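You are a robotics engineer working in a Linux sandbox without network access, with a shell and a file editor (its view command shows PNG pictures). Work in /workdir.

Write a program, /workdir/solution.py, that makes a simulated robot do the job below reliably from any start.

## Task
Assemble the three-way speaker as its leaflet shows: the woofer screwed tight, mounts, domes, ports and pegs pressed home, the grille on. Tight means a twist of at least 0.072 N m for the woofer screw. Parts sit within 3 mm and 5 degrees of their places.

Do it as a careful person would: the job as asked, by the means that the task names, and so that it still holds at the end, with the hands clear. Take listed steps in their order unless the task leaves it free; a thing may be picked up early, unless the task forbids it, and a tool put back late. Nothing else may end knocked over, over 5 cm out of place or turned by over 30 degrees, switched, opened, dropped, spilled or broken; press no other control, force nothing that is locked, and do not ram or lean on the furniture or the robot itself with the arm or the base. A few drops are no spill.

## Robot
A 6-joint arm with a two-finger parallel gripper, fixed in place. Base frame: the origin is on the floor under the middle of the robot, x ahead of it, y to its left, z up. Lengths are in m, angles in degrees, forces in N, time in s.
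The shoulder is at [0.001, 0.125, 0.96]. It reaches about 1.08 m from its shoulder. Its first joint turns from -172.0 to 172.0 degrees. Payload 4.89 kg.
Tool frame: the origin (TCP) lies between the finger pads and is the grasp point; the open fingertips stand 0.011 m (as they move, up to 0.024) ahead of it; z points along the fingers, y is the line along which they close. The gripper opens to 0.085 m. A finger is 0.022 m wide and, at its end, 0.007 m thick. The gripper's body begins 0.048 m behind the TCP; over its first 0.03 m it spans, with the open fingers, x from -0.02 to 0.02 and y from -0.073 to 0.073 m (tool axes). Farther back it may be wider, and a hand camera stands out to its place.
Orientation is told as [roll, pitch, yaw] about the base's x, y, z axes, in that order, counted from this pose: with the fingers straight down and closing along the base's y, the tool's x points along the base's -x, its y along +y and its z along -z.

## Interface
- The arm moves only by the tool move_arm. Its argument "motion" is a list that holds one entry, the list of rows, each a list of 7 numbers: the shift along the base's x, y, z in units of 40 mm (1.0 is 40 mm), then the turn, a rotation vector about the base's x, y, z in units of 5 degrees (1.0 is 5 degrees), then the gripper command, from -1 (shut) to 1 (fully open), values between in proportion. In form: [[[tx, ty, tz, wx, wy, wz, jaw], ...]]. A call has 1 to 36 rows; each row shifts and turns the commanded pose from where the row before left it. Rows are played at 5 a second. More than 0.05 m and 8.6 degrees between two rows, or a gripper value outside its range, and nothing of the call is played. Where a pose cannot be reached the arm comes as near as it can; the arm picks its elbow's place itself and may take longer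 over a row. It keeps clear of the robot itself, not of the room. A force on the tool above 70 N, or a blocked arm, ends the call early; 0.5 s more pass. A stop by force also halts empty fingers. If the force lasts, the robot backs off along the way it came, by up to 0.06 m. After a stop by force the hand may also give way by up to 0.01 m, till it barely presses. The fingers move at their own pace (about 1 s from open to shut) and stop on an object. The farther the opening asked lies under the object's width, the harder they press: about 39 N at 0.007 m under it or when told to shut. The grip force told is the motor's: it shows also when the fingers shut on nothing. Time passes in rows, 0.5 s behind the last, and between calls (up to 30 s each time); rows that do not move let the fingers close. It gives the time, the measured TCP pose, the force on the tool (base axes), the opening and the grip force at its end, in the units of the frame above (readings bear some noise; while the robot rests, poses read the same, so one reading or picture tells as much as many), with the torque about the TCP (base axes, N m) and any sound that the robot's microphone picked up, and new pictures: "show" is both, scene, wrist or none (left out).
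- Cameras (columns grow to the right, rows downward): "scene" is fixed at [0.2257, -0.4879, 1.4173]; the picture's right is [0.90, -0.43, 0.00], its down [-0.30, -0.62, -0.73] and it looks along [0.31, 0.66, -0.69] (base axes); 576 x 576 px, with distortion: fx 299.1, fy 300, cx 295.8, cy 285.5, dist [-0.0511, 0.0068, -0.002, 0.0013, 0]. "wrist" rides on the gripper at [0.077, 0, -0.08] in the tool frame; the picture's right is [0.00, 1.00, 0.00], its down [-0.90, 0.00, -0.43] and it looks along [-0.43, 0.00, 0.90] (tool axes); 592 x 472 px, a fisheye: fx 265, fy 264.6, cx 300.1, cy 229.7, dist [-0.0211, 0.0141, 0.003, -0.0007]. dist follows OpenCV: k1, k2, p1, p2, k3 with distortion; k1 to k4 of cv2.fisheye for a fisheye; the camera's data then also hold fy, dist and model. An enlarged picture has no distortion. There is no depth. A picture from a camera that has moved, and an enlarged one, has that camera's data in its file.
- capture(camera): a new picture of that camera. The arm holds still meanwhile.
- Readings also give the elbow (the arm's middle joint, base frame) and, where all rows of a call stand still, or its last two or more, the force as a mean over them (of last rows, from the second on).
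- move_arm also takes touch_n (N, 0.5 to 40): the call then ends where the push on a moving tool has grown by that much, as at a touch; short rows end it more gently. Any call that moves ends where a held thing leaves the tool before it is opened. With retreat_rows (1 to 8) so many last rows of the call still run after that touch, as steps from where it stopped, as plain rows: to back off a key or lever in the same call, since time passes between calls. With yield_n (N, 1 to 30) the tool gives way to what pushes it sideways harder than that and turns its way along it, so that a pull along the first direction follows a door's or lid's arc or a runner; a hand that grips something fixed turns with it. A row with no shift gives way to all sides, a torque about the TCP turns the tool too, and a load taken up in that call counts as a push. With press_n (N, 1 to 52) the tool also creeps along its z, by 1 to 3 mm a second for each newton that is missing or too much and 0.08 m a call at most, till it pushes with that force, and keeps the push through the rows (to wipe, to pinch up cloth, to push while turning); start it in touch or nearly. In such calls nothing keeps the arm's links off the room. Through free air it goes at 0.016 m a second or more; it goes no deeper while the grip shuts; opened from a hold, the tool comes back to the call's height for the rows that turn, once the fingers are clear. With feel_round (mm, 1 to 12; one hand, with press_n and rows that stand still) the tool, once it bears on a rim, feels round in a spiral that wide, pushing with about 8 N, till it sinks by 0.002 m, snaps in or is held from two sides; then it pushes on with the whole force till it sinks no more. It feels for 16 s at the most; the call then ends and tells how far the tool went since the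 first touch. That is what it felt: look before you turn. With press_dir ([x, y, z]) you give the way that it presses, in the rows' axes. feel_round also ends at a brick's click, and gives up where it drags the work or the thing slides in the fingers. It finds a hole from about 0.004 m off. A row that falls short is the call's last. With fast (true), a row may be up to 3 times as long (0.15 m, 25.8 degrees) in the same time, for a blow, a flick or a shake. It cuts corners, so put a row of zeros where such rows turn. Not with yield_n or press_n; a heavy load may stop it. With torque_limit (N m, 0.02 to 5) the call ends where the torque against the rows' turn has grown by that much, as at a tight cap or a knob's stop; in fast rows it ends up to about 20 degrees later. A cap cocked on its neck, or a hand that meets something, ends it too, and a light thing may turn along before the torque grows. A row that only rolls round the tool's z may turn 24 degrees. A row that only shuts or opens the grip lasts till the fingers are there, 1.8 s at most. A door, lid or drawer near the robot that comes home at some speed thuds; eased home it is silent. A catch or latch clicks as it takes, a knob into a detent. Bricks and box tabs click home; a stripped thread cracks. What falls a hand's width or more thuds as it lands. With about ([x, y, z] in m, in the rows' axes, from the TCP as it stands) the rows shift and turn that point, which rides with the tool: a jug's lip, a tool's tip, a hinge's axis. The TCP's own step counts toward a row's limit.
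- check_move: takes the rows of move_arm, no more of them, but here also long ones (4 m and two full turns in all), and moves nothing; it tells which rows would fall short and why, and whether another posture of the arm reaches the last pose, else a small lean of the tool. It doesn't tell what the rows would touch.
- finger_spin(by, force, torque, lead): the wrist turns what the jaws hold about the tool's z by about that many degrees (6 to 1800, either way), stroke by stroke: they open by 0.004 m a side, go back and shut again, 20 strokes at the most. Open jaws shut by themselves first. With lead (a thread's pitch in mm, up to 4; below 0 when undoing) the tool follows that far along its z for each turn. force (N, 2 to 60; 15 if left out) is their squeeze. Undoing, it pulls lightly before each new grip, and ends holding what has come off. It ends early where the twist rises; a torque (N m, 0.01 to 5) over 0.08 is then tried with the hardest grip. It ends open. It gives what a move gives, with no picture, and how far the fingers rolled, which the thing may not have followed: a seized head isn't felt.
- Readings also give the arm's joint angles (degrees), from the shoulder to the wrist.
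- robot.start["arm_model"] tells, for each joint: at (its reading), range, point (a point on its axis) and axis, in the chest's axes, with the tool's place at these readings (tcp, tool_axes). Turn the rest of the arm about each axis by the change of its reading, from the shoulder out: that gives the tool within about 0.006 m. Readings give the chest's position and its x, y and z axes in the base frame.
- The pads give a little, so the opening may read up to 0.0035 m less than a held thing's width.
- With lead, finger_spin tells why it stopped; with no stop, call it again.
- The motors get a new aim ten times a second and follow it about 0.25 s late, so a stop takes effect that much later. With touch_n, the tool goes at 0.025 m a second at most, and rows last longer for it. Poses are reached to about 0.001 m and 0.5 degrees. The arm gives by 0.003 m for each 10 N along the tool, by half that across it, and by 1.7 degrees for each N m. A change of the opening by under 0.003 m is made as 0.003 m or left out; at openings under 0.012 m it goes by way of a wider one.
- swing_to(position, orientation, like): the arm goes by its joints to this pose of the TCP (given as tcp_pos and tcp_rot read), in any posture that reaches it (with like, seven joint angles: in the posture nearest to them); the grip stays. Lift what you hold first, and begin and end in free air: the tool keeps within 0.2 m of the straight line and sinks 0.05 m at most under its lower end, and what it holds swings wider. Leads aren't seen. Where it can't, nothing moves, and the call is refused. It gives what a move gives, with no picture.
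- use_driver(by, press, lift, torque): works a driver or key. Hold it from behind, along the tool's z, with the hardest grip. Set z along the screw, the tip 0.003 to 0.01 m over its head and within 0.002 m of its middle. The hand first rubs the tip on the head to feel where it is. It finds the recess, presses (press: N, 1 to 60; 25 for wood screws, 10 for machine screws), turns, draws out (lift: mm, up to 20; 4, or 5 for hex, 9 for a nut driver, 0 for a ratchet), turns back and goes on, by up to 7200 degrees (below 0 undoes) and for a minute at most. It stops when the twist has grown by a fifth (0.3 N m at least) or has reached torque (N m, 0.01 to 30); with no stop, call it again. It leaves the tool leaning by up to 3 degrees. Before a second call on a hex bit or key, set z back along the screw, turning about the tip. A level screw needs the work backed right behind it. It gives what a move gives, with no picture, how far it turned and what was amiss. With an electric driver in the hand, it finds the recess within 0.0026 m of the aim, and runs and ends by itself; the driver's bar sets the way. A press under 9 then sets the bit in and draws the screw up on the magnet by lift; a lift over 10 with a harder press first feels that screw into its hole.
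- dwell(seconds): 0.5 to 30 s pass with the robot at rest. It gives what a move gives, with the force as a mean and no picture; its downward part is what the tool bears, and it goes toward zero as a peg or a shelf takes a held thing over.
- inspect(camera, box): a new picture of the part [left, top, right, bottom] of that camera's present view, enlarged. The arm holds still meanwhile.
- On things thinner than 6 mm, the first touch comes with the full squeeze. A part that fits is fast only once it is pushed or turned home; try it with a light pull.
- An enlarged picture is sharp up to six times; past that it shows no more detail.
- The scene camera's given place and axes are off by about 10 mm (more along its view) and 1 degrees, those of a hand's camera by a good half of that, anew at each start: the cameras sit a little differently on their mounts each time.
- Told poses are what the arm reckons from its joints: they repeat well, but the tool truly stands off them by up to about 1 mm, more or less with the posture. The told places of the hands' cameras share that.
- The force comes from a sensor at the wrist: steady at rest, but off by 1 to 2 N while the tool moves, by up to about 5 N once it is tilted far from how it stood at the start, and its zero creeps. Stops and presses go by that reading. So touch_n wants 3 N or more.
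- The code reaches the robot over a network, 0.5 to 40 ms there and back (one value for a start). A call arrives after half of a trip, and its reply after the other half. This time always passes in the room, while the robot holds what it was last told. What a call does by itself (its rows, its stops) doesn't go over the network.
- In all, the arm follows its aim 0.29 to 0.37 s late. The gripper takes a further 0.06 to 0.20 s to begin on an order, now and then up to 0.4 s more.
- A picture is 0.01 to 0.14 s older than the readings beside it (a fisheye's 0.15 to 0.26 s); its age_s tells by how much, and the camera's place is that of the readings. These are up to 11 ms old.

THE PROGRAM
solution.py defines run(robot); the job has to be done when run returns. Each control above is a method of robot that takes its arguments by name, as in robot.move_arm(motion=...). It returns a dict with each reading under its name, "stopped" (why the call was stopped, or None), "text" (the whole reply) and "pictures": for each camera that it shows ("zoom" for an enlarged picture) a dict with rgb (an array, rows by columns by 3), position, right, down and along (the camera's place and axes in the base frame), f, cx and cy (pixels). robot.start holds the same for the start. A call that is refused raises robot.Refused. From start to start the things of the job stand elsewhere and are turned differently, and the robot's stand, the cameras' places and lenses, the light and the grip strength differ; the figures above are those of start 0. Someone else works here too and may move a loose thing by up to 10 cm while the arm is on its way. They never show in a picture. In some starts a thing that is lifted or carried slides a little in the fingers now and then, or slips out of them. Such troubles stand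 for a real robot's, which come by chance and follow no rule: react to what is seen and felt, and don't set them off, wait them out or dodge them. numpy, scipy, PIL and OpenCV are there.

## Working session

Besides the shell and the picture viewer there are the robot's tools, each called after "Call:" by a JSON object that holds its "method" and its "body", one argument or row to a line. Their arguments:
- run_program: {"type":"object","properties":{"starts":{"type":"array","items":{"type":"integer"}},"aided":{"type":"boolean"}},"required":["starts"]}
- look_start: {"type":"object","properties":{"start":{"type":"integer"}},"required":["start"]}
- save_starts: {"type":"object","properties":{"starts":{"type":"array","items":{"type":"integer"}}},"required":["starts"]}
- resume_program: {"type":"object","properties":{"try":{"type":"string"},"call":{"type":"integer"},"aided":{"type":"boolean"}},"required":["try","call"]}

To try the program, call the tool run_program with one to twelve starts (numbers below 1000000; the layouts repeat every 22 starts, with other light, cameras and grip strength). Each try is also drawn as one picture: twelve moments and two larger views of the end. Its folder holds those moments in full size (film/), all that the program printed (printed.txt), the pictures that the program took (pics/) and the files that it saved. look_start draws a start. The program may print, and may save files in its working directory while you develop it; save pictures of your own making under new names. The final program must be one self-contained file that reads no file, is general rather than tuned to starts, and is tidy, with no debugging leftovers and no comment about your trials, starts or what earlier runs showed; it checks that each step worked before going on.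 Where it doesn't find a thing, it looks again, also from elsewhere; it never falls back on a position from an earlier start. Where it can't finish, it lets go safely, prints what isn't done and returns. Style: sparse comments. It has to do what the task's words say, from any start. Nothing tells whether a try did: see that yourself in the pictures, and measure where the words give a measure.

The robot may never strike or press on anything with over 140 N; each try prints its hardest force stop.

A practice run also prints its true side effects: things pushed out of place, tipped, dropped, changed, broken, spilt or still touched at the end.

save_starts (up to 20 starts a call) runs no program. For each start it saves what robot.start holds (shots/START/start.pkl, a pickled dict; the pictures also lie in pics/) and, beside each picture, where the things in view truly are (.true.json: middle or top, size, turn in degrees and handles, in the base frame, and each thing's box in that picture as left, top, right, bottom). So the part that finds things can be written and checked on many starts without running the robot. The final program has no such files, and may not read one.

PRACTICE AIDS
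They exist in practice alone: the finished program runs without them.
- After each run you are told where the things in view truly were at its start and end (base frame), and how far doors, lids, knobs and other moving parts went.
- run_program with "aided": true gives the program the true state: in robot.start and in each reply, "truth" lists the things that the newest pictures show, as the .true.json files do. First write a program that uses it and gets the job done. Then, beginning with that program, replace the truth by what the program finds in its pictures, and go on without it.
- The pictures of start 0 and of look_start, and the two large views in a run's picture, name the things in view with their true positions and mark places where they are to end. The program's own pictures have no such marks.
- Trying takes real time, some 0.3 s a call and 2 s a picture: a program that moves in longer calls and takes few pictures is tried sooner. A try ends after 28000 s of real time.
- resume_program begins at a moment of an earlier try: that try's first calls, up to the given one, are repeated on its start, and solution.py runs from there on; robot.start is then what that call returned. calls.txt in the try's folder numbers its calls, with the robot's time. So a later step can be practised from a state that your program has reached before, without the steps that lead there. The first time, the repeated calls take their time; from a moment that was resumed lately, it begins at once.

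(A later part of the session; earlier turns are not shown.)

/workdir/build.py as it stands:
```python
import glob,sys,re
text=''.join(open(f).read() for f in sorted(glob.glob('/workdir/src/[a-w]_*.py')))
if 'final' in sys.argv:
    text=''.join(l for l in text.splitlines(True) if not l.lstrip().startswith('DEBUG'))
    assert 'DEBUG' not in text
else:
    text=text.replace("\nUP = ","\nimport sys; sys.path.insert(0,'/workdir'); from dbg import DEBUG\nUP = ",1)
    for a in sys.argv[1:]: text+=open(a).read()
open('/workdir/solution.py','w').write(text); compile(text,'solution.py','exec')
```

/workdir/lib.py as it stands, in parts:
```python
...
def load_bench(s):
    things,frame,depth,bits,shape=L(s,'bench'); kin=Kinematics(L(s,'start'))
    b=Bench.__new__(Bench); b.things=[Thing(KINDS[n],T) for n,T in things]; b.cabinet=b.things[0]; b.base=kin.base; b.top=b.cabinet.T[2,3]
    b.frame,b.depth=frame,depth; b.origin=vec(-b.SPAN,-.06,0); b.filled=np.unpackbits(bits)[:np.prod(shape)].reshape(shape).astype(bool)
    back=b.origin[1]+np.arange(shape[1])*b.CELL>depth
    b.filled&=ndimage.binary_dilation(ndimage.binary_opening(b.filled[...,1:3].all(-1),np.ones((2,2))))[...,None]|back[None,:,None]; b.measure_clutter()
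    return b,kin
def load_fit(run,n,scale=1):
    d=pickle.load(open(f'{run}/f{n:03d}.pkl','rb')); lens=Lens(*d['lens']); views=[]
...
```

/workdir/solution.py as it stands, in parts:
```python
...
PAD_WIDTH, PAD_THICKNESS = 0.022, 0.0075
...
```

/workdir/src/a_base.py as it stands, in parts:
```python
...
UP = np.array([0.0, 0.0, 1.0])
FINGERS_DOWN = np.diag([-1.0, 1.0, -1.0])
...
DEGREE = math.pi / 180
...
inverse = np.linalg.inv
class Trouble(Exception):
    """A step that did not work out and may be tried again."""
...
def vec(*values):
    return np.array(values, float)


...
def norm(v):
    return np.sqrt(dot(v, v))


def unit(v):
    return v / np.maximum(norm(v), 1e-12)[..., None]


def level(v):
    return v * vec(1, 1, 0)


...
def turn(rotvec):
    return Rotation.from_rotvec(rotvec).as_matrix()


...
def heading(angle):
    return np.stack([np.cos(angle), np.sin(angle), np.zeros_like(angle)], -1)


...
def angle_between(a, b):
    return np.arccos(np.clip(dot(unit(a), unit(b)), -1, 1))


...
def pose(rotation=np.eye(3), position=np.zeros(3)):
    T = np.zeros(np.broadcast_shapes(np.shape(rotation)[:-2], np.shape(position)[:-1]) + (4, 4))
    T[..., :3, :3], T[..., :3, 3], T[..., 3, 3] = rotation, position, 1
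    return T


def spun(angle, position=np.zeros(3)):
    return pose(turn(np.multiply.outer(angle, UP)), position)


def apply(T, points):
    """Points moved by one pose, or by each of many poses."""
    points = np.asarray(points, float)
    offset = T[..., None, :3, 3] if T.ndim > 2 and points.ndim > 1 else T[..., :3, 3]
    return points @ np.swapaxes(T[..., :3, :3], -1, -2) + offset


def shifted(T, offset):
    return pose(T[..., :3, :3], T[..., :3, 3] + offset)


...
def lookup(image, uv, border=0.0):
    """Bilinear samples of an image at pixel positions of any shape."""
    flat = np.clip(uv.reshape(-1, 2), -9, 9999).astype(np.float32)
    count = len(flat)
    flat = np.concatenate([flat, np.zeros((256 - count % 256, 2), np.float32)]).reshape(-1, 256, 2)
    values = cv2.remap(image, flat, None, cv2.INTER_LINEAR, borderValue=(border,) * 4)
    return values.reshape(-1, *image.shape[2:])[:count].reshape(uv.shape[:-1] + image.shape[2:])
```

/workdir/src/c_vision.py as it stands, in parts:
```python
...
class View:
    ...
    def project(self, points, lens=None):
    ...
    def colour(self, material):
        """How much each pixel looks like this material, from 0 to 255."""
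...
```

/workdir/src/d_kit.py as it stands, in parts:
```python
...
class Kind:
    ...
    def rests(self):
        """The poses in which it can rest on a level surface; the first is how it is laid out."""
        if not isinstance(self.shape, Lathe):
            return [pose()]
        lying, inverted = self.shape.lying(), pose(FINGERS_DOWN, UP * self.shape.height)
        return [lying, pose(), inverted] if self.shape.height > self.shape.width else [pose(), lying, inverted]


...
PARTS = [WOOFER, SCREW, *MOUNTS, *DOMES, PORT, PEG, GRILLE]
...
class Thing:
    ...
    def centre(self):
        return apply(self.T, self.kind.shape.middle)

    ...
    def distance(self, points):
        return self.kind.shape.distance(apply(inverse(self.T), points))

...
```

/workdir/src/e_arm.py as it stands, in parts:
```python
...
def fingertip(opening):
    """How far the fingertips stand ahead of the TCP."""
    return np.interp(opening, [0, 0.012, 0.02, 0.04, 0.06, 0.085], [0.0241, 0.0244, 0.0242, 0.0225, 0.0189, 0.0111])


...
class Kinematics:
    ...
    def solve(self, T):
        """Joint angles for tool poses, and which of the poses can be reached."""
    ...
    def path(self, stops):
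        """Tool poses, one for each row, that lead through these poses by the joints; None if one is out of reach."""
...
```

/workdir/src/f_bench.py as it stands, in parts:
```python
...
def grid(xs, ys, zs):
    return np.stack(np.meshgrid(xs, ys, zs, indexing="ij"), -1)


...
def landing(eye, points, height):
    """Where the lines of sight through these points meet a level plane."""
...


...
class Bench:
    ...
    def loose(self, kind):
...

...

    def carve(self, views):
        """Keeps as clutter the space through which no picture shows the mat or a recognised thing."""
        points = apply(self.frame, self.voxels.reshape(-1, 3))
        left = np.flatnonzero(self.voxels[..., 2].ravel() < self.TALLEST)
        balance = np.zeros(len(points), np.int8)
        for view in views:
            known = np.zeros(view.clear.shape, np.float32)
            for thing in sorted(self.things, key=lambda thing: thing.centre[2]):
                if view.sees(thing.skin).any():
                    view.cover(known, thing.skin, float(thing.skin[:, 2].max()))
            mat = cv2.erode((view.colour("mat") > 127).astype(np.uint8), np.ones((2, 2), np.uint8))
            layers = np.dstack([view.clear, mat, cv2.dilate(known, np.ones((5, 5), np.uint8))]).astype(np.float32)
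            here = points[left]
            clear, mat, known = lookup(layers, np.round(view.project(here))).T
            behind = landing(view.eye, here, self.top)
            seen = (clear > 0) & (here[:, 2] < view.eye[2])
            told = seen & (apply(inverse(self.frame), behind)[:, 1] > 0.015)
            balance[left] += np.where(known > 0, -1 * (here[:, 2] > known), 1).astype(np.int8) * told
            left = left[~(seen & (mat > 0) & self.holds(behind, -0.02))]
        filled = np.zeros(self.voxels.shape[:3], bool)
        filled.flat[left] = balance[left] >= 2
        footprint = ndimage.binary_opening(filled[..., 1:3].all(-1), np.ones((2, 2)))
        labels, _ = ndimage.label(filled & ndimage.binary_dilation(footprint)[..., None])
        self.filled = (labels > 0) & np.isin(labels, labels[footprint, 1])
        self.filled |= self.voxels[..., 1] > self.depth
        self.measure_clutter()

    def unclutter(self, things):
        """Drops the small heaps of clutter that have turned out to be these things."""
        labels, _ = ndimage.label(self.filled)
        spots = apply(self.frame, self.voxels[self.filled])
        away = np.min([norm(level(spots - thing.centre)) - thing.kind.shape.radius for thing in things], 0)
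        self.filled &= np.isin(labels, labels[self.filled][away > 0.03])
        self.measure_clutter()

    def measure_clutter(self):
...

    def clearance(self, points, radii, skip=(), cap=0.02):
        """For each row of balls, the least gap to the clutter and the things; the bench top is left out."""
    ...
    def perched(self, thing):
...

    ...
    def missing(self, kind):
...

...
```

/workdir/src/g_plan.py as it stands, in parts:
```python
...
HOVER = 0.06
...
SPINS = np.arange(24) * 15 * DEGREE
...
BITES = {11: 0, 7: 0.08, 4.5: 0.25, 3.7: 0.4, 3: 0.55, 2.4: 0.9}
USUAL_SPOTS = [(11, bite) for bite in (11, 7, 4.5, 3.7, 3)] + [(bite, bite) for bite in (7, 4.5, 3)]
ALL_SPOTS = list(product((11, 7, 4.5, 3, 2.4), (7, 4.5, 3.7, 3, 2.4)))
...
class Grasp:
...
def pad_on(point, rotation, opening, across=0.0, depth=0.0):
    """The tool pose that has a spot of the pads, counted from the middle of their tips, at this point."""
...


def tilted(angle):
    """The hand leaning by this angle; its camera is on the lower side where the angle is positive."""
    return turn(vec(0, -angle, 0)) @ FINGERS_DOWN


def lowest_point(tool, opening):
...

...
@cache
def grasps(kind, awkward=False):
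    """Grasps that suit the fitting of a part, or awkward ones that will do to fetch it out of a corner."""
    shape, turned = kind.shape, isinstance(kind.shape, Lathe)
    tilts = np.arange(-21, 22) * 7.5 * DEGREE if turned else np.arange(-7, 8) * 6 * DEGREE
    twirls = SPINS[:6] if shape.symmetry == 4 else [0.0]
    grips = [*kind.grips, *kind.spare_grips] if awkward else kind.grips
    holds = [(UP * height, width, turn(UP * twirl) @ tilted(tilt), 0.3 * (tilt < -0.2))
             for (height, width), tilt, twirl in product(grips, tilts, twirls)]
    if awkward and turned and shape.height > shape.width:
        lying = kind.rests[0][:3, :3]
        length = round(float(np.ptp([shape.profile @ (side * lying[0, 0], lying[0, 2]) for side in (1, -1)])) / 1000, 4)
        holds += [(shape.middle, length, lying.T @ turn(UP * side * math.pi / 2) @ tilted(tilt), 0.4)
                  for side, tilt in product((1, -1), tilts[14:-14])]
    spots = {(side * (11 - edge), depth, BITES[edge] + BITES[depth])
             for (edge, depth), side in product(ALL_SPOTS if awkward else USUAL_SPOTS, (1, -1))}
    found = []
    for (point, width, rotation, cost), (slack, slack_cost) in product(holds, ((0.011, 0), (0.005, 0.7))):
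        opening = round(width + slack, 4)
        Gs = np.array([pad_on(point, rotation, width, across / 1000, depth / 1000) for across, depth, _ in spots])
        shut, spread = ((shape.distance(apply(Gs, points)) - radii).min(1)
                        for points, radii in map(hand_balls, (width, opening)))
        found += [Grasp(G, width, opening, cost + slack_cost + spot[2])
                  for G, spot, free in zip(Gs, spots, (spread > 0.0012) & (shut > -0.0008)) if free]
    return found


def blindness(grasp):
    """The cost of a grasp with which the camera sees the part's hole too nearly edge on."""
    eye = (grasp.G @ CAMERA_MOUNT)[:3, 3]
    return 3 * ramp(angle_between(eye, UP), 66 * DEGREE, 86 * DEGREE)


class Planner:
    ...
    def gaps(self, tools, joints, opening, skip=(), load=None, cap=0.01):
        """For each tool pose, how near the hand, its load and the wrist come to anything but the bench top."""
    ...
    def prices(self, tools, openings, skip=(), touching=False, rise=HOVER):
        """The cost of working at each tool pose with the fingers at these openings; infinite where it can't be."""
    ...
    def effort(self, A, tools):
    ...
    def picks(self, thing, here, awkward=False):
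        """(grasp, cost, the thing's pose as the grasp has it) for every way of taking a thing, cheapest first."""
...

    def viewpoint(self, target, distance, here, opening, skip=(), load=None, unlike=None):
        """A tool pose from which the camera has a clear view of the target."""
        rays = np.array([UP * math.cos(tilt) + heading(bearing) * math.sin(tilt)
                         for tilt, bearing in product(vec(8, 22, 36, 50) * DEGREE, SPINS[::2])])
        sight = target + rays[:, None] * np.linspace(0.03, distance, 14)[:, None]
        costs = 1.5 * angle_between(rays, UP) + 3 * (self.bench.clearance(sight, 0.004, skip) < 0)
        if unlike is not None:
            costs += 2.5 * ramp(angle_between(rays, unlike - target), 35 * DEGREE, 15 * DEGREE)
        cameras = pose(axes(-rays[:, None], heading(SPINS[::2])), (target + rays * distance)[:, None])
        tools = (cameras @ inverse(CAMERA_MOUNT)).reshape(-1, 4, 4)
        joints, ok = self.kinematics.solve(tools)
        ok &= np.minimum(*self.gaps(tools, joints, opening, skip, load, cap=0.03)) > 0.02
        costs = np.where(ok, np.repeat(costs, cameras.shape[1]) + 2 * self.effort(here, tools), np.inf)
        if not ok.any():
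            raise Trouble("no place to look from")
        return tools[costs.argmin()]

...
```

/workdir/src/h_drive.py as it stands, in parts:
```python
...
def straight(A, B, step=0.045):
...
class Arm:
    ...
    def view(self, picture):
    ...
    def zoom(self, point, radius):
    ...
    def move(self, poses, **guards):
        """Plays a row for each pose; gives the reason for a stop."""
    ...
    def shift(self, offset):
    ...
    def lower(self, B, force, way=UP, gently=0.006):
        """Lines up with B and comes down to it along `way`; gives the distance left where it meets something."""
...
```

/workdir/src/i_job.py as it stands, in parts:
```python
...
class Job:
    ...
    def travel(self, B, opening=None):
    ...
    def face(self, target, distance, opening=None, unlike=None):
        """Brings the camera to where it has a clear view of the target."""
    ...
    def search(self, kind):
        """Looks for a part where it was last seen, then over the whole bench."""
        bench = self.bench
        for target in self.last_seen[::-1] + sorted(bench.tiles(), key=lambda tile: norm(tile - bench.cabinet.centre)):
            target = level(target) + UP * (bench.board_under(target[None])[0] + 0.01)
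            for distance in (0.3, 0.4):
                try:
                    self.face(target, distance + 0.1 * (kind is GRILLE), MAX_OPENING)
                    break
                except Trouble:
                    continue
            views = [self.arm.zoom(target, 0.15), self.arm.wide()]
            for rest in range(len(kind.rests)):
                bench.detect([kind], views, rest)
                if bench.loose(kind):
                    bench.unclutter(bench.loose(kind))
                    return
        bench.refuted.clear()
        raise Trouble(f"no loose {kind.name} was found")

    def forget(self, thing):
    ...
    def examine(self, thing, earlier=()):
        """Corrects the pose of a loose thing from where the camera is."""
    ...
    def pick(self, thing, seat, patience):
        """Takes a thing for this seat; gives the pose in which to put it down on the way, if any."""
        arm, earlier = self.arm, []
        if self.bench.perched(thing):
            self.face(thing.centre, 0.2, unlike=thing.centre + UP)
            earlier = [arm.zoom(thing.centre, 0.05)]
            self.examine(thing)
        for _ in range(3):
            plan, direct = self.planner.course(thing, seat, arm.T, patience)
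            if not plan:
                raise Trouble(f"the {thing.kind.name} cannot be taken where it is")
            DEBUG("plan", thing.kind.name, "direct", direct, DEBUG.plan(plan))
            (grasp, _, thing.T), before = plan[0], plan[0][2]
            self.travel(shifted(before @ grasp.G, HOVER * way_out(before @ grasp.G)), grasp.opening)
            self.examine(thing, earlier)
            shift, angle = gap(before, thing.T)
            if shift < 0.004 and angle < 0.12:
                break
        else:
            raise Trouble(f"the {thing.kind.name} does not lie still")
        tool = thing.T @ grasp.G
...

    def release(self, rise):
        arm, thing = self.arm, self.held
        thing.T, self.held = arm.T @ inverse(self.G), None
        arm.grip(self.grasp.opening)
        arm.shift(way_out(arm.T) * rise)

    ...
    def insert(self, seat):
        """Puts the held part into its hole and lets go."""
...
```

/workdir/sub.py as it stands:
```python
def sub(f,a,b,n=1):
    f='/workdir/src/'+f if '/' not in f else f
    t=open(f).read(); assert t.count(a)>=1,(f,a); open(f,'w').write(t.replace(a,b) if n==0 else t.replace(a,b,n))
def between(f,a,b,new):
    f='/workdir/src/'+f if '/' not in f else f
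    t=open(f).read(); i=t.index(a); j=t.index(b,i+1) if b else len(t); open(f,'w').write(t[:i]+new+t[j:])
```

View /workdir/v/a.png

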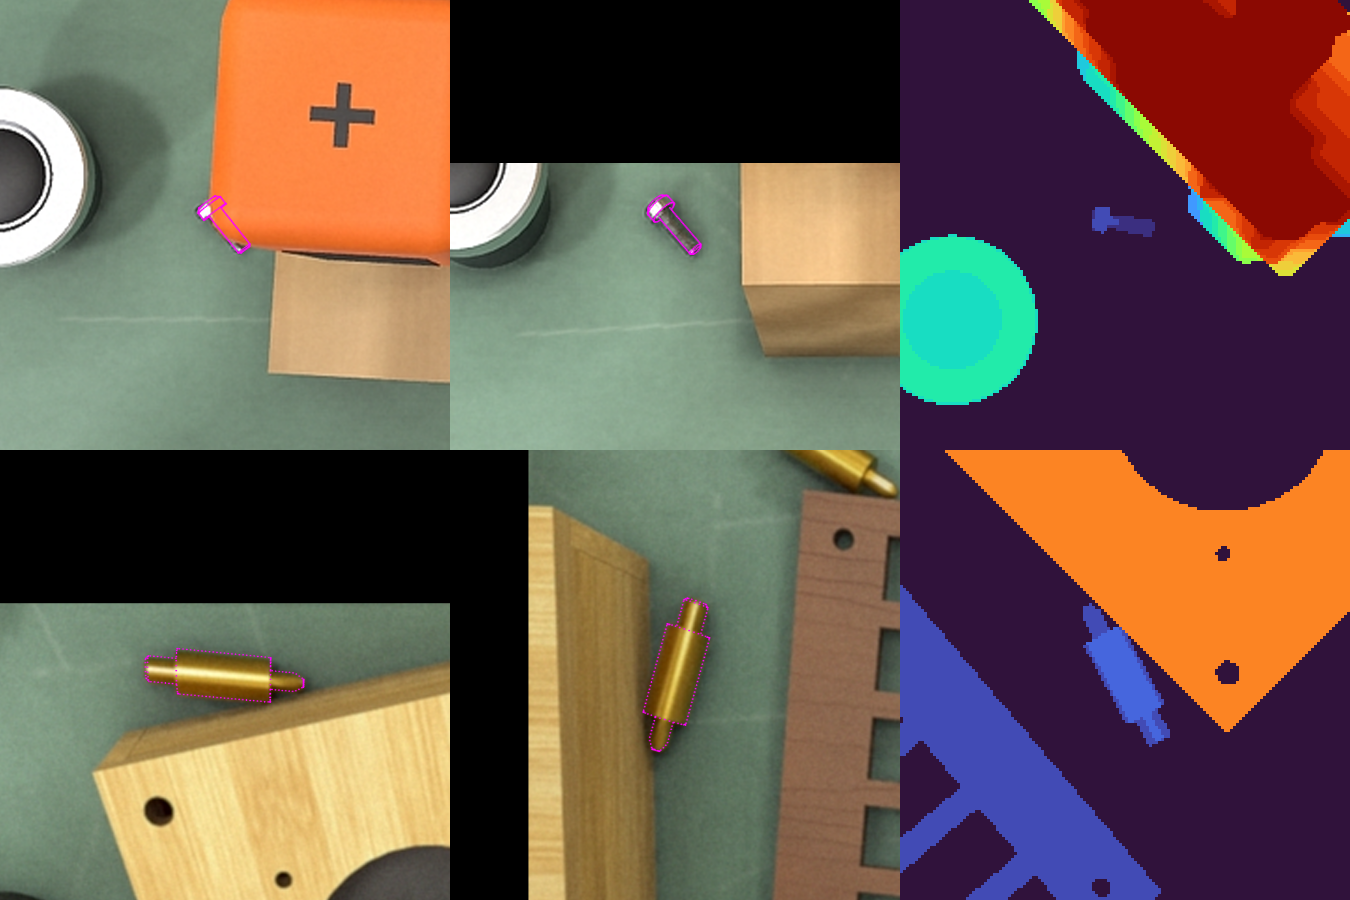

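```bash
cd /workdir; export OMP_NUM_THREADS=1 OPENBLAS_NUM_THREADS=1; cat > /tmp/e.py <<'E'
import sys; sys.path.insert(0,'/workdir')
from sub import *
between('g_plan.py','@cache\ndef grasps','def blindness','''def endwise_holds(kind):
    """(point, width, rotation, cost) for taking a lying part by its two ends, also somewhat askew."""
    shape = kind.shape
    for side, skew, tilt in product((90, -90), (0, 9, -9, 17, -17, 26, -26), np.arange(-7, 8) * 7.5):
        rotation = kind.rests[0][:3, :3].T @ turn(UP * (side + skew) * DEGREE) @ tilted(tilt * DEGREE)
        closing = rotation[:, 1]
        low, high = (sign * (shape.profile @ (norm(closing[:2]), sign * closing[2])).max() / 1000 for sign in (-1, 1))
        point = shape.middle + closing * ((low + high) / 2 - shape.middle @ closing)
        yield point, round(float(high - low), 4), rotation, 0.4 + 0.02 * abs(skew), [0 * UP, shape.height * UP]


@cache
def grasps(kind, awkward=False):
    """Grasps that suit the fitting of a part, or awkward ones that will do to fetch it out of a corner."""
    shape, turned = kind.shape, isinstance(kind.shape, Lathe)
    tilts = np.arange(-21, 22) * 7.5 * DEGREE if turned else np.arange(-7, 8) * 6 * DEGREE
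    twirls = SPINS[:6] if shape.symmetry == 4 else [0.0]
    grips = [*kind.grips, *kind.spare_grips] if awkward else kind.grips
    holds = [(UP * height, width, turn(UP * twirl) @ tilted(tilt), 0.3 * (tilt < -0.2), [UP * height])
             for (height, width), tilt, twirl in product(grips, tilts, twirls)]
    if awkward and turned and shape.height > shape.width:
        holds += endwise_holds(kind)
    spots = sorted({(side * (11 - edge), depth, BITES[edge] + BITES[depth])
                    for (edge, depth), side in product(ALL_SPOTS if awkward else USUAL_SPOTS, (1, -1))})
    found = []
    for (point, width, rotation, cost, contacts), (slack, slack_cost) in product(holds, ((0.011, 0), (0.005, 0.7))):
        opening = round(width + slack, 4)
        Gs = np.array([pad_on(point, rotation, width, across / 1000, depth / 1000) for across, depth, _ in spots])
        shut, spread = ((shape.distance(apply(Gs, points)) - radii).min(1)
                        for points, radii in map(hand_balls, (width, opening)))
        x, _, z = np.moveaxis(apply(inverse(Gs), contacts), -1, 0)
        bite = np.minimum(PAD_WIDTH / 2 - np.abs(x), fingertip(width) - z).min(1)
        found += [Grasp(G, width, opening, cost + slack_cost + spot[2])
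                  for G, spot, free in zip(Gs, spots, (spread > 0.0012) & (shut > -0.0008) & (bite > 0.002)) if free]
    return found


''')
sub('g_plan.py','"""(point, width, rotation, cost) for taking','"""(point, width, rotation, cost, contacts) for taking')
E
python3 /tmp/e.py; time python3 t36.py 1,0.978,0.187 & time python3 t36.py 14,0.607,0.396; wait
```

```text
== 1 screw [0.9777 0.1872 0.7237] axis [0.1882 0.9727 0.1357] top 0.7200317461605116 [('midrange dome', np.float64(31.1))] clutter [0.0172]
   (0.0207, 0.0317) 1 best gap -17.0 lean 8 cost 1.37 ball [  0. -40. -31.] 0.014 clutter h 56
(0.0048, 0.0098) none
   (0.009, 0.014) 97 best gap -26.0 lean 68 cost 2.8 ball [  0.  22. -69.] 0.023 clutter h 47
   (0.0202, 0.0252) 2 best gap -17.0 lean 7 cost 2.25 ball [  0.  36. -31.] 0.014 clutter h 55
(0.0206, 0.0316) none
   (0.009, 0.02) 97 best gap -26.0 lean 68 cost 2.1 ball [  0.  22. -69.] 0.023 clutter h 47
   (0.0202, 0.0312) 2 best gap -17.0 lean 7 cost 1.55 ball [  0.  39. -31.] 0.014 clutter h 56
(0.0206, 0.0256) none
   (0.0207, 0.0257) 1 best gap -17.0 lean 8 cost 2.07 ball [  0. -46. -57.] 0.014 clutter h 81
(0.0048, 0.0158) none
== 14 peg [0.6067 0.3963 0.7263] axis [0.8778 0.4791 0.    ] top 0.7193529392911081 [('cabinet', np.float64(-0.0)), ('grille', np.float64(26.7)), ('peg', np.float64(55.0))] clutter [0.1562]
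   (0.051, 0.062) 3960 best gap -5.2 lean 8 cost 1.21 ball [ 12. -38. -28.] 0.009 cabinet h 53
   (0.05, 0.061) 40 best gap -5.0 lean 8 cost 1.29 ball [ 11.  37. -28.] 0.009 cabinet h 53
   (0.0138, 0.0248) 691 best gap -12.0 lean 45 cost 1.15 ball [ -7. -25.  18.] 0.0 cabinet h 19
   (0.0058, 0.0168) 97 best gap -20.3 lean 45 cost 1.15 ball [  0. -23. -68.] 0.023 cabinet h 75
   (0.0078, 0.0128) 81 best gap -9.5 lean 8 cost 2.5 ball [ -1. -31. -30.] 0.014 cabinet h 57
   (0.0078, 0.0188) 110 best gap -5.1 lean 45 cost 1.15 ball [ -7. -22.  18.] 0.0 cabinet h 19
   (0.051, 0.056) 3960 best gap -5.0 lean 8 cost 1.9100000000000001 ball [ 12. -35. -27.] 0.009 cabinet h 51
   (0.05, 0.055) 40 best gap -5.0 lean 8 cost 1.99 ball [ 11.  34. -27.] 0.009 cabinet h 52
   (0.0138, 0.0188) 691 best gap -12.3 lean 38 cost 2.1500000000000004 ball [ -6. -24. -18.] 0.008 cabinet h 47
   (0.0058, 0.0108) 49 best gap -21.6 lean 21 cost 2.1500000000000004 ball [ -1. -30. -30.] 0.014 cabinet h 65
real	0m1.596s
user	0m1.490s
sys	0m0.096s

real	0m3.043s
user	0m4.239s
sys	0m0.375s
```

```bash
cd /workdir; export OMP_NUM_THREADS=1 OPENBLAS_NUM_THREADS=1; cat > /tmp/e.py <<'E'
import sys; sys.path.insert(0,'/workdir')
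from sub import *
sub('g_plan.py','(bite > 0.002)) if free]','(bite > 0.001)) if free]')
sub('g_plan.py','''        yield point, round(float(high - low), 4), rotation, 0.4 + 0.02 * abs(skew), [0 * UP, shape.height * UP]''',
'''        ends = shape.middle + np.outer((-1, 1), closing * (high - low) / 2 + 0 * UP)
        yield point, round(float(high - low), 4), rotation, 0.4 + 0.02 * abs(skew), ends''')
sub('g_plan.py','''        ends = shape.middle + np.outer((-1, 1), closing * (high - low) / 2 + 0 * UP)
''','''        ends = shape.middle + np.outer((-1, 1), kind.rests[0][0, :3] * shape.height / 2)
''')
E
python3 /tmp/e.py; time python3 t36.py 1,0.978,0.187
```

```text
== 1 screw [0.9777 0.1872 0.7237] axis [0.1882 0.9727 0.1357] top 0.7200317461605116 [('midrange dome', np.float64(31.1))] clutter [0.0172]
   (0.0207, 0.0317) 128 best gap -0.4 lean 22 cost 1.89 ball [-11. -24.  13.] 0.0 clutter h 18
(0.0048, 0.0098) none
   (0.009, 0.014) 97 best gap -26.0 lean 68 cost 2.8 ball [  0.  22. -69.] 0.023 clutter h 47
   (0.0202, 0.0252) 8 best gap -12.6 lean 7 cost 2.52 ball [-36.   0. -98.] 0.025 clutter h 126
   (0.0206, 0.0316) 253 best gap -2.6 lean 30 cost 1.85 ball [ 7. 29. 14.] 0.0 clutter h 17
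   (0.009, 0.02) 97 best gap -26.0 lean 68 cost 2.1 ball [  0.  22. -69.] 0.023 clutter h 47
   (0.0202, 0.0312) 8 best gap -12.6 lean 7 cost 1.82 ball [-36.   0. -98.] 0.025 clutter h 126
   (0.0206, 0.0256) 253 best gap -1.5 lean 30 cost 2.9000000000000004 ball [ -7. -27.  14.] 0.0 clutter h 16
   (0.0207, 0.0257) 128 best gap 0.4 lean 22 cost 2.59 ball [-11. -21.  13.] 0.0 clutter h 18
(0.0048, 0.0158) none
real	0m1.892s
user	0m1.702s
sys	0m0.180s
```

```bash
cd /workdir; export OMP_NUM_THREADS=1 OPENBLAS_NUM_THREADS=1; cat > /tmp/e.py <<'E'
import sys; sys.path.insert(0,'/workdir')
from sub import *
sub('g_plan.py','''    def viewpoint(self''','''    def shove(self, thing, here):
        """The tool poses between which the shut fingers push a thing out into the open."""
        bench, options = self.bench, []
        G = np.array([pad_on(np.zeros(3), tilted(tilt), 0.0, across)
                      for tilt, across in product(vec(0, 12, -12, 20, -20, 30, -30) * DEGREE, (0, 0.004, -0.004))])
        G = shifted(G, UP * (bench.top + 0.0015 - lowest_point(G, 0.0))[:, None])
        for yaw, length in product(np.arange(120) * 3 * DEGREE, (0.025, 0.045, 0.065)):
            way = heading(yaw + math.pi / 2)
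            track = thing.skin + way * np.linspace(0.005, length, 6)[:, None, None]
            room = bench.clearance(track, 0.0, [thing], cap=0.025)
            if room.min() > -0.0005 and bench.holds(track[-1], 0.02).all():
                rear = ((thing.centre - thing.skin) @ way).max() + 0.014
                stops = level(thing.centre) + way * np.linspace(-rear - 0.005, length - rear, 4)[:, None]
                tools = spun(yaw, stops)[:, None] @ G
                costs = self.prices(tools, [0.0], [thing]).max(0) + self.effort(here, tools[0]) - 200 * room[-1]
                costs += 10 * length + 20 * max(norm(level(stops[-1] - bench.base)) - 0.85, 0)
                options.append((tools[[0, -1], costs.argmin()], costs.min()))
        tools, cost = min(options, key=second, default=(None, np.inf))
        if not np.isfinite(cost):
            raise Trouble(f"the {thing.kind.name} cannot be got at")
        return tools

    def viewpoint(self''')
sub('f_bench.py','''            mat = cv2.erode((view.colour("mat") > 127).astype(np.uint8), np.ones((2, 2), np.uint8))
            layers = np.dstack([view.clear, mat, cv2.dilate(known, np.ones((5, 5), np.uint8))]).astype(np.float32)
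            here = points[left]
            clear, mat, known = lookup(layers, np.round(view.project(here))).T
            behind = landing(view.eye, here, self.top)
            seen = (clear > 0) & (here[:, 2] < view.eye[2])
            told = seen & (apply(inverse(self.frame), behind)[:, 1] > 0.015)
            balance[left] += np.where(known > 0, -1 * (here[:, 2] > known), 1).astype(np.int8) * told
            left = left[~(seen & (mat > 0) & self.holds(behind, -0.02))]
''','''            here = points[left]
            told, empty, known = self.look_through(view, here, cv2.dilate(known, np.ones((5, 5), np.uint8)))
            balance[left] += np.where(known > 0, -1 * (here[:, 2] > known), 1).astype(np.int8) * told
            left = left[~empty]
''')
sub('f_bench.py','''    def carve(self, views):''','''    def look_through(self, view, points, *images):
        """Which points are seen against the bench, which against the bare mat, and the images' values there."""
        mat = cv2.erode((view.colour("mat") > 127).astype(np.uint8), np.ones((2, 2), np.uint8))
        layers = np.dstack([view.clear, mat, *images]).astype(np.float32)
        clear, mat, *values = lookup(layers, np.round(view.project(points))).T
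        behind, seen = landing(view.eye, points, self.top), (clear > 0) & (points[:, 2] < view.eye[2])
        told = seen & (apply(inverse(self.frame), behind)[:, 1] > 0.015)
        return told, seen & (mat > 0) & self.holds(behind, -0.02), *values

    def carve(self, views):''')
sub('f_bench.py','''    def unclutter(self''','''    def trim(self, view):
        """Drops the clutter through which a picture shows the mat."""
        cells = self.filled & (self.voxels[..., 1] < self.depth)
        self.filled[cells] = ~self.look_through(view, apply(self.frame, self.voxels[cells]))[1]
        self.measure_clutter()

    def unclutter(self''')
sub('i_job.py','''        bench = self.bench
        for target in self.last_seen''','''        bench, missing = self.bench, self.bench.missing(kind)
        for target in self.last_seen''')
sub('i_job.py','''                if bench.loose(kind):
                    bench.unclutter''','''                if bench.missing(kind) < missing:
                    bench.unclutter''')
sub('i_job.py','''            if not plan:
                raise Trouble(f"the {thing.kind.name} cannot be taken where it is")
''','''            if not plan:
                self.dislodge(thing)
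                raise Trouble(f"the {thing.kind.name} could not be taken where it was")
''')
sub('i_job.py','''    def release(self, rise):''','''    def dislodge(self, thing):
        """Looks closer at a thing that the fingers cannot get at, and pushes it clear if that is still so."""
        arm, eye = self.arm, None
        for _ in range(2):
            self.face(thing.centre, 0.2, unlike=eye)
            self.examine(thing)
            self.bench.trim(arm.zoom(thing.centre, 0.1))
            eye = self.eye
        if not self.planner.picks(thing, arm.T, awkward=True):
            start, end = self.planner.shove(thing, arm.T)
            self.travel(shifted(start, UP * HOVER), 0.0)
            if not arm.lower(start, 4):
                arm.move(straight(start, end, 0.004), touch_n=6)
            arm.shift(UP * HOVER)
            thing.T = shifted(thing.T, (end - start)[:3, 3])
            self.forget(thing)
            self.search(thing.kind)

    def release(self, rise):''')
sub('lib.py' if 0 else '/workdir/lib.py',"b.measure_clutter()\n    return b,kin","b.measure_clutter()\n    b.voxels=grid(*(np.arange(lo,hi,b.CELL) for lo,hi in zip(b.origin,(b.SPAN,b.depth+0.03,b.TALLEST+0.06)))); b.refuted=[]\n    return b,kin")
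E
python3 /tmp/e.py; cat > t45.py <<'E'
from lib import *
for c in sys.argv[1:]:
    s,x,y=c.split(','); s=int(s); b,kin=load_bench(s); P=Planner(kin,b)
    for t in b.things:
        if t.kind in PARTS and not b.perched(t): t.T[2,3]=b.top+min(t.kind.rests,key=lambda r:abs(r[2,2]-t.T[2,2]))[2,3]
    t=min(b.things,key=lambda t:norm(t.centre[:2]-vec(float(x),float(y))))
    b.things=[o for o in b.things if o.kind not in PARTS[:PARTS.index(t.kind)]]
    here=pose(FINGERS_DOWN,b.cabinet.centre+UP*.2); t0=time.time()
    try: A,B=P.shove(t,here)
    except Trouble as e: print(e); continue
    print(time.time()-t0,(A[:3,3]-t.centre)*1000,(B-A)[:3,3]*1000,angle_between(A[:3,2],-UP)/DEGREE,P.gaps(np.array([A,B]),kin.solve(np.array([A,B]))[0],0.,[t]))
    d=(B-A)[:3,3]; t.T=shifted(t.T,d-unit(d)*.005); p=P.picks(t,here,True); print(len(p),p[:1] and p[0][1])
E
python3 t45.py 14,0.607,0.396 1,0.978,0.187
```

```text
0.7342422008514404 [20.7934 37.766  21.8285] [-49.4975 -49.4975   0.    ] 19.999999999999993 (array([0.0041, 0.0041]), array([0.0015, 0.0015]))
727 0.5591629326780393
0.9627816677093506 [-24.8741 -19.0803  24.2485] [15.     25.9808  0.    ] 19.999999999999993 (array([0.0042, 0.0036]), array([0.0015, 0.0015]))
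81 2.3033051833185034
```

```bash
cd /workdir; python3 build.py; du -sh runs; df -h /workdir | tail -1
```

```text
2.3G	runs
/dev/vda        252G  4.5G   77G   6% /
```

Call:
{"method": "run_program", "body": {
  "starts": [23,36,22,26]
}}

```text
start 23: the program ran to its end; ended at 466 s after 227 calls; force stops 0; side effects: none; picture: runs/030_start23/film.png
truly, at the start (base frame, m): three-way cabinet middle [0.752, 0.474, 0.758], turned 137.0 degrees; square woofer middle [1.019, 0.371, 0.753], turned 147.0 degrees; slatted grille middle [0.511, 0.683, 0.725], turned -41.0 degrees; midrange mount middle [0.548, 0.387, 0.74], turned 99.0 degrees; dome midrange middle [0.946, 0.244, 0.739], turned -128.0 degrees; tweeter mount middle [0.663, 0.355, 0.735], turned -49.0 degrees; dome tweeter middle [0.875, 0.086, 0.734], turned -113.0 degrees; bass port middle [0.619, 0.242, 0.736], turned 142.0 degrees; bass port middle [0.848, 0.285, 0.736], turned 117.0 degrees; grille peg middle [0.516, 0.68, 0.737], turned -155.0 degrees; grille peg middle [0.584, 0.705, 0.737], turned -146.0 degrees; grille peg middle [0.615, 0.392, 0.727], turned -149.0 degrees; grille peg middle [0.651, 0.291, 0.727], turned 68.0 degrees; peg block middle [0.424, 0.537, 0.73], turned -45.0 degrees
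truly, at the end (base frame, m): three-way cabinet middle [0.752, 0.474, 0.758], turned 137.0 degrees; square woofer middle [0.797, 0.432, 0.785], turned 137.0 degrees; slatted grille middle [0.511, 0.683, 0.725], turned -41.0 degrees; woofer screw middle [0.992, 0.199, 0.723], turned -54.0 degrees; midrange mount middle [0.548, 0.387, 0.74], turned 99.0 degrees; dome midrange middle [0.946, 0.244, 0.739], turned -128.0 degrees; tweeter mount middle [0.663, 0.355, 0.735], turned -49.0 degrees; dome tweeter middle [0.875, 0.086, 0.734], turned -113.0 degrees; bass port middle [0.619, 0.242, 0.736], turned 142.0 degrees; bass port middle [0.848, 0.285, 0.736], turned 117.0 degrees; grille peg middle [0.516, 0.68, 0.737], turned -155.0 degrees; grille peg middle [0.584, 0.705, 0.737], turned -146.0 degrees; grille peg middle [0.615, 0.392, 0.727], turned -149.0 degrees; grille peg middle [0.651, 0.291, 0.727], turned 68.0 degrees; leaflet middle [0.895, 0.7, 0.853], turned -36.0 degrees; peg block middle [0.424, 0.537, 0.73], turned -45.0 degrees
truly, parts that move: way bar (green end pushed in: it drives in; red: o slides from -5 (shut) to 5 (open) mm: 5 at the start, 5 to 5 on the way, 5 at the end; electric cross screwdriver shaft turns from 0 (shut) to 360 (open) degrees: 0 at the start, 0 to 0 on the way, 0 at the end
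the screw was not gripped; trying again
the arm fell short; trying again
the screw could not be taken where it was; trying again
the screw could not be taken where it was; trying again
the screw could not be taken where it was; trying again
the screw could not be taken where it was
Not done: screw 4 set in, screw 1 tight, screw 2 tight, screw 3 tight, screw 4 tight, midrange mount home, tweeter mount home, midrange dome home, tweeter dome home, port 1 home, port 2 home, peg 1 home, peg 2 home, peg 3 home, peg 4 home, grille home

start 36: the program ran to its end; ended at 1431 s after 816 calls; force stops 0; side effects: none; picture: runs/030_start36/film.png
truly, at the start (base frame, m): three-way cabinet middle [0.742, 0.318, 0.758], turned -45.0 degrees; square woofer middle [0.991, 0.256, 0.753], turned 123.0 degrees; slatted grille middle [0.504, 0.542, 0.725], turned -50.0 degrees; midrange mount middle [0.589, 0.268, 0.74], turned -8.0 degrees; dome midrange middle [0.899, -0.082, 0.739], turned -50.0 degrees; tweeter mount middle [0.799, 0.095, 0.735], turned 37.0 degrees; dome tweeter middle [0.771, -0.037, 0.734], turned -134.0 degrees; bass port middle [0.895, 0.128, 0.736], turned -53.0 degrees; bass port middle [0.64, 0.152, 0.736], turned 5.0 degrees; grille peg middle [0.384, 0.307, 0.727], turned 178.0 degrees; grille peg middle [0.519, 0.38, 0.727], turned -165.0 degrees; grille peg middle [0.374, 0.337, 0.727], turned -133.0 degrees; grille peg middle [0.606, 0.396, 0.727], turned 119.0 degrees; peg block middle [0.4, 0.384, 0.73], turned -67.0 degrees; black terminal nut middle [0.276, 0.672, 0.73], turned -45.0 degrees
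truly, at the end (base frame, m): three-way cabinet middle [0.742, 0.318, 0.758], turned -45.0 degrees; square woofer middle [0.698, 0.362, 0.785], turned 135.0 degrees; slatted grille middle [0.742, 0.318, 0.831], turned -45.0 degrees; midrange mount middle [0.759, 0.301, 0.782], turned -24.0 degrees; dome midrange middle [0.759, 0.301, 0.795], turned -21.0 degrees; tweeter mount middle [0.813, 0.247, 0.787], turned 52.0 degrees; dome tweeter middle [0.813, 0.247, 0.8], turned -104.0 degrees; bass port middle [0.755, 0.235, 0.778], turned 120.0 degrees; bass port middle [0.825, 0.304, 0.778], turned 133.0 degrees; grille peg middle [0.878, 0.275, 0.812], turned -180.0 degrees; grille peg middle [0.606, 0.36, 0.812], turned -136.0 degrees; grille peg middle [0.785, 0.182, 0.812], turned 134.0 degrees; leaflet middle [0.845, 0.544, 0.853], turned -51.0 degrees; screw block middle [0.788, 0.025, 0.73], turned -45.0 degrees
truly, parts that move: way bar (green end pushed in: it drives in; red: o slides from -5 (shut) to 5 (open) mm: 5 at the start, 5 to 5 on the way, 5 at the end; electric cross screwdriver shaft turns from 0 (shut) to 360 (open) degrees: 0 at the start, 0 to 0 on the way, 0 at the end
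the woofer is not where it was; trying again
stopped in row 2: the held thing left the tool; the commanded pose is now the measured one; trying again
stopped in row 2: the held thing left the tool; the commanded pose is now the measured one; trying again
stopped in row 2: the held thing left the tool; the commanded pose is now the measured one; trying again
the port slid in the fingers; trying again
the port does not go into its hole; trying again
stopped in row 2: the held thing left the tool; the commanded pose is now the measured one; trying again
stopped in row 2: the held thing left the tool; the commanded pose is now the measured one; trying again
the peg could not be taken where it was; trying again
stopped in row 2: the held thing left the tool; the commanded pose is now the measured one; trying again
The speaker is assembled.

start 22: the program ran to its end; ended at 313 s after 179 calls; force stops 0; side effects: none; picture: runs/030_start22/film.png
truly, at the start (base frame, m): three-way cabinet middle [0.761, 0.528, 0.758], turned 45.0 degrees; square woofer middle [0.876, 0.364, 0.753], turned -53.0 degrees; slatted grille middle [0.513, 0.739, 0.725], turned -26.0 degrees; midrange mount middle [0.521, 0.38, 0.74], turned -158.0 degrees; dome midrange middle [0.834, 0.237, 0.739], turned -73.0 degrees; tweeter mount middle [0.692, 0.255, 0.735], turned -67.0 degrees; dome tweeter middle [0.788, 0.08, 0.734], turned 165.0 degrees; bass port middle [0.604, 0.266, 0.736], turned 62.0 degrees; bass port middle [0.947, 0.055, 0.736], turned -11.0 degrees; grille peg middle [0.539, 0.661, 0.737], turned 7.0 degrees; grille peg middle [0.575, 0.703, 0.736], turned 64.0 degrees; grille peg middle [0.598, 0.727, 0.737], turned 115.0 degrees; grille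 peg middle [0.486, 0.648, 0.732], turned -92.0 degrees
truly, at the end (base frame, m): three-way cabinet middle [0.761, 0.528, 0.758], turned 45.0 degrees; square woofer middle [0.717, 0.484, 0.785], turned -45.0 degrees; slatted grille middle [0.513, 0.739, 0.725], turned -26.0 degrees; woofer screw middle [0.609, 0.404, 0.723], turned 143.0 degrees; midrange mount middle [0.521, 0.38, 0.74], turned -161.0 degrees; dome midrange middle [0.834, 0.237, 0.739], turned -73.0 degrees; tweeter mount middle [0.692, 0.255, 0.735], turned -67.0 degrees; dome tweeter middle [0.788, 0.08, 0.734], turned 165.0 degrees; bass port middle [0.604, 0.266, 0.736], turned 62.0 degrees; bass port middle [0.947, 0.055, 0.736], turned -11.0 degrees; grille peg middle [0.539, 0.661, 0.737], turned 7.0 degrees; grille peg middle [0.575, 0.703, 0.736], turned 64.0 degrees; grille peg middle [0.598, 0.727, 0.737], turned 115.0 degrees; grille peg middle [0.486, 0.648, 0.732], turned -92.0 degrees; leaflet middle [0.959, 0.692, 0.853], turned -45.0 degrees
no free way; trying again
no free way; trying again
no free way; trying again
no free way; trying again
no free way; trying again
no free way
Not done: screw 4 set in, screw 1 tight, screw 2 tight, screw 3 tight, screw 4 tight, midrange mount home, tweeter mount home, midrange dome home, tweeter dome home, port 1 home, port 2 home, peg 1 home, peg 2 home, peg 3 home, peg 4 home, grille home

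start 26: the program ran to its end; ended at 971 s after 551 calls; force stops 0; side effects: none; picture: runs/030_start26/film.png
truly, at the start (base frame, m): three-way cabinet middle [0.799, 0.458, 0.758], turned 146.0 degrees; square woofer middle [1.031, 0.345, 0.753], turned -77.0 degrees; slatted grille middle [0.533, 0.685, 0.725], turned -46.0 degrees; midrange mount middle [0.571, 0.382, 0.74], turned 26.0 degrees; dome midrange middle [0.854, 0.226, 0.739], turned -54.0 degrees; tweeter mount middle [0.661, 0.334, 0.735], turned -34.0 degrees; dome tweeter middle [0.928, 0.136, 0.734], turned 100.0 degrees; bass port middle [0.599, 0.272, 0.736], turned 32.0 degrees; bass port middle [0.935, 0.033, 0.736], turned -95.0 degrees; grille peg middle [0.55, 0.552, 0.737], turned -122.0 degrees; grille peg middle [0.529, 0.5, 0.727], turned -133.0 degrees; grille peg middle [0.655, 0.193, 0.727], turned 112.0 degrees; grille peg middle [0.716, 0.269, 0.727], turned -172.0 degrees; peg block middle [0.434, 0.543, 0.73], turned -46.0 degrees; black terminal nut middle [0.311, 0.778, 0.73], turned -45.0 degrees; red terminal nut middle [0.261, 0.827, 0.73], turned -45.0 degrees
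truly, at the end (base frame, m): three-way cabinet middle [0.798, 0.457, 0.758], turned 146.0 degrees; square woofer middle [0.849, 0.422, 0.785], turned -34.0 degrees; slatted grille middle [0.533, 0.685, 0.725], turned -46.0 degrees; woofer screw middle [0.9, 0.431, 0.794], turned 173.0 degrees; woofer screw middle [0.839, 0.473, 0.794], turned 115.0 degrees; woofer screw middle [0.798, 0.412, 0.794], turned 178.0 degrees; midrange mount middle [0.778, 0.471, 0.782], turned 21.0 degrees; dome midrange middle [0.778, 0.471, 0.795], turned -43.0 degrees; tweeter mount middle [0.715, 0.514, 0.787], turned -19.0 degrees; dome tweeter middle [0.928, 0.136, 0.734], turned 100.0 degrees; bass port middle [0.599, 0.272, 0.736], turned 32.0 degrees; bass port middle [0.935, 0.033, 0.736], turned -95.0 degrees; grille peg middle [0.55, 0.552, 0.737], turned -122.0 degrees; grille peg middle [0.529, 0.5, 0.727], turned -133.0 degrees; grille peg middle [0.655, 0.193, 0.727], turned 112.0 degrees; grille peg middle [0.716, 0.269, 0.727], turned -172.0 degrees
truly, parts that move: way bar (green end pushed in: it drives in; red: o slides from -5 (shut) to 5 (open) mm: 5 at the start, 5 to 5 on the way, 5 at the end
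stopped in row 2: the held thing left the tool; the commanded pose is now the measured one; trying again
stopped in row 2: the held thing left the tool; the commanded pose is now the measured one; trying again
stopped in row 2: the held thing left the tool; the commanded pose is now the measured one; trying again
stopped in row 2: the held thing left the tool; the commanded pose is now the measured one; trying again
stopped in row 2: the held thing left the tool; the commanded pose is now the measured one; trying again
stopped in row 2: the held thing left the tool; the commanded pose is now the measured one
Not done: midrange dome home, tweeter dome home, port 1 home, port 2 home, peg 1 home, peg 2 home, peg 3 home, peg 4 home, grille home
```

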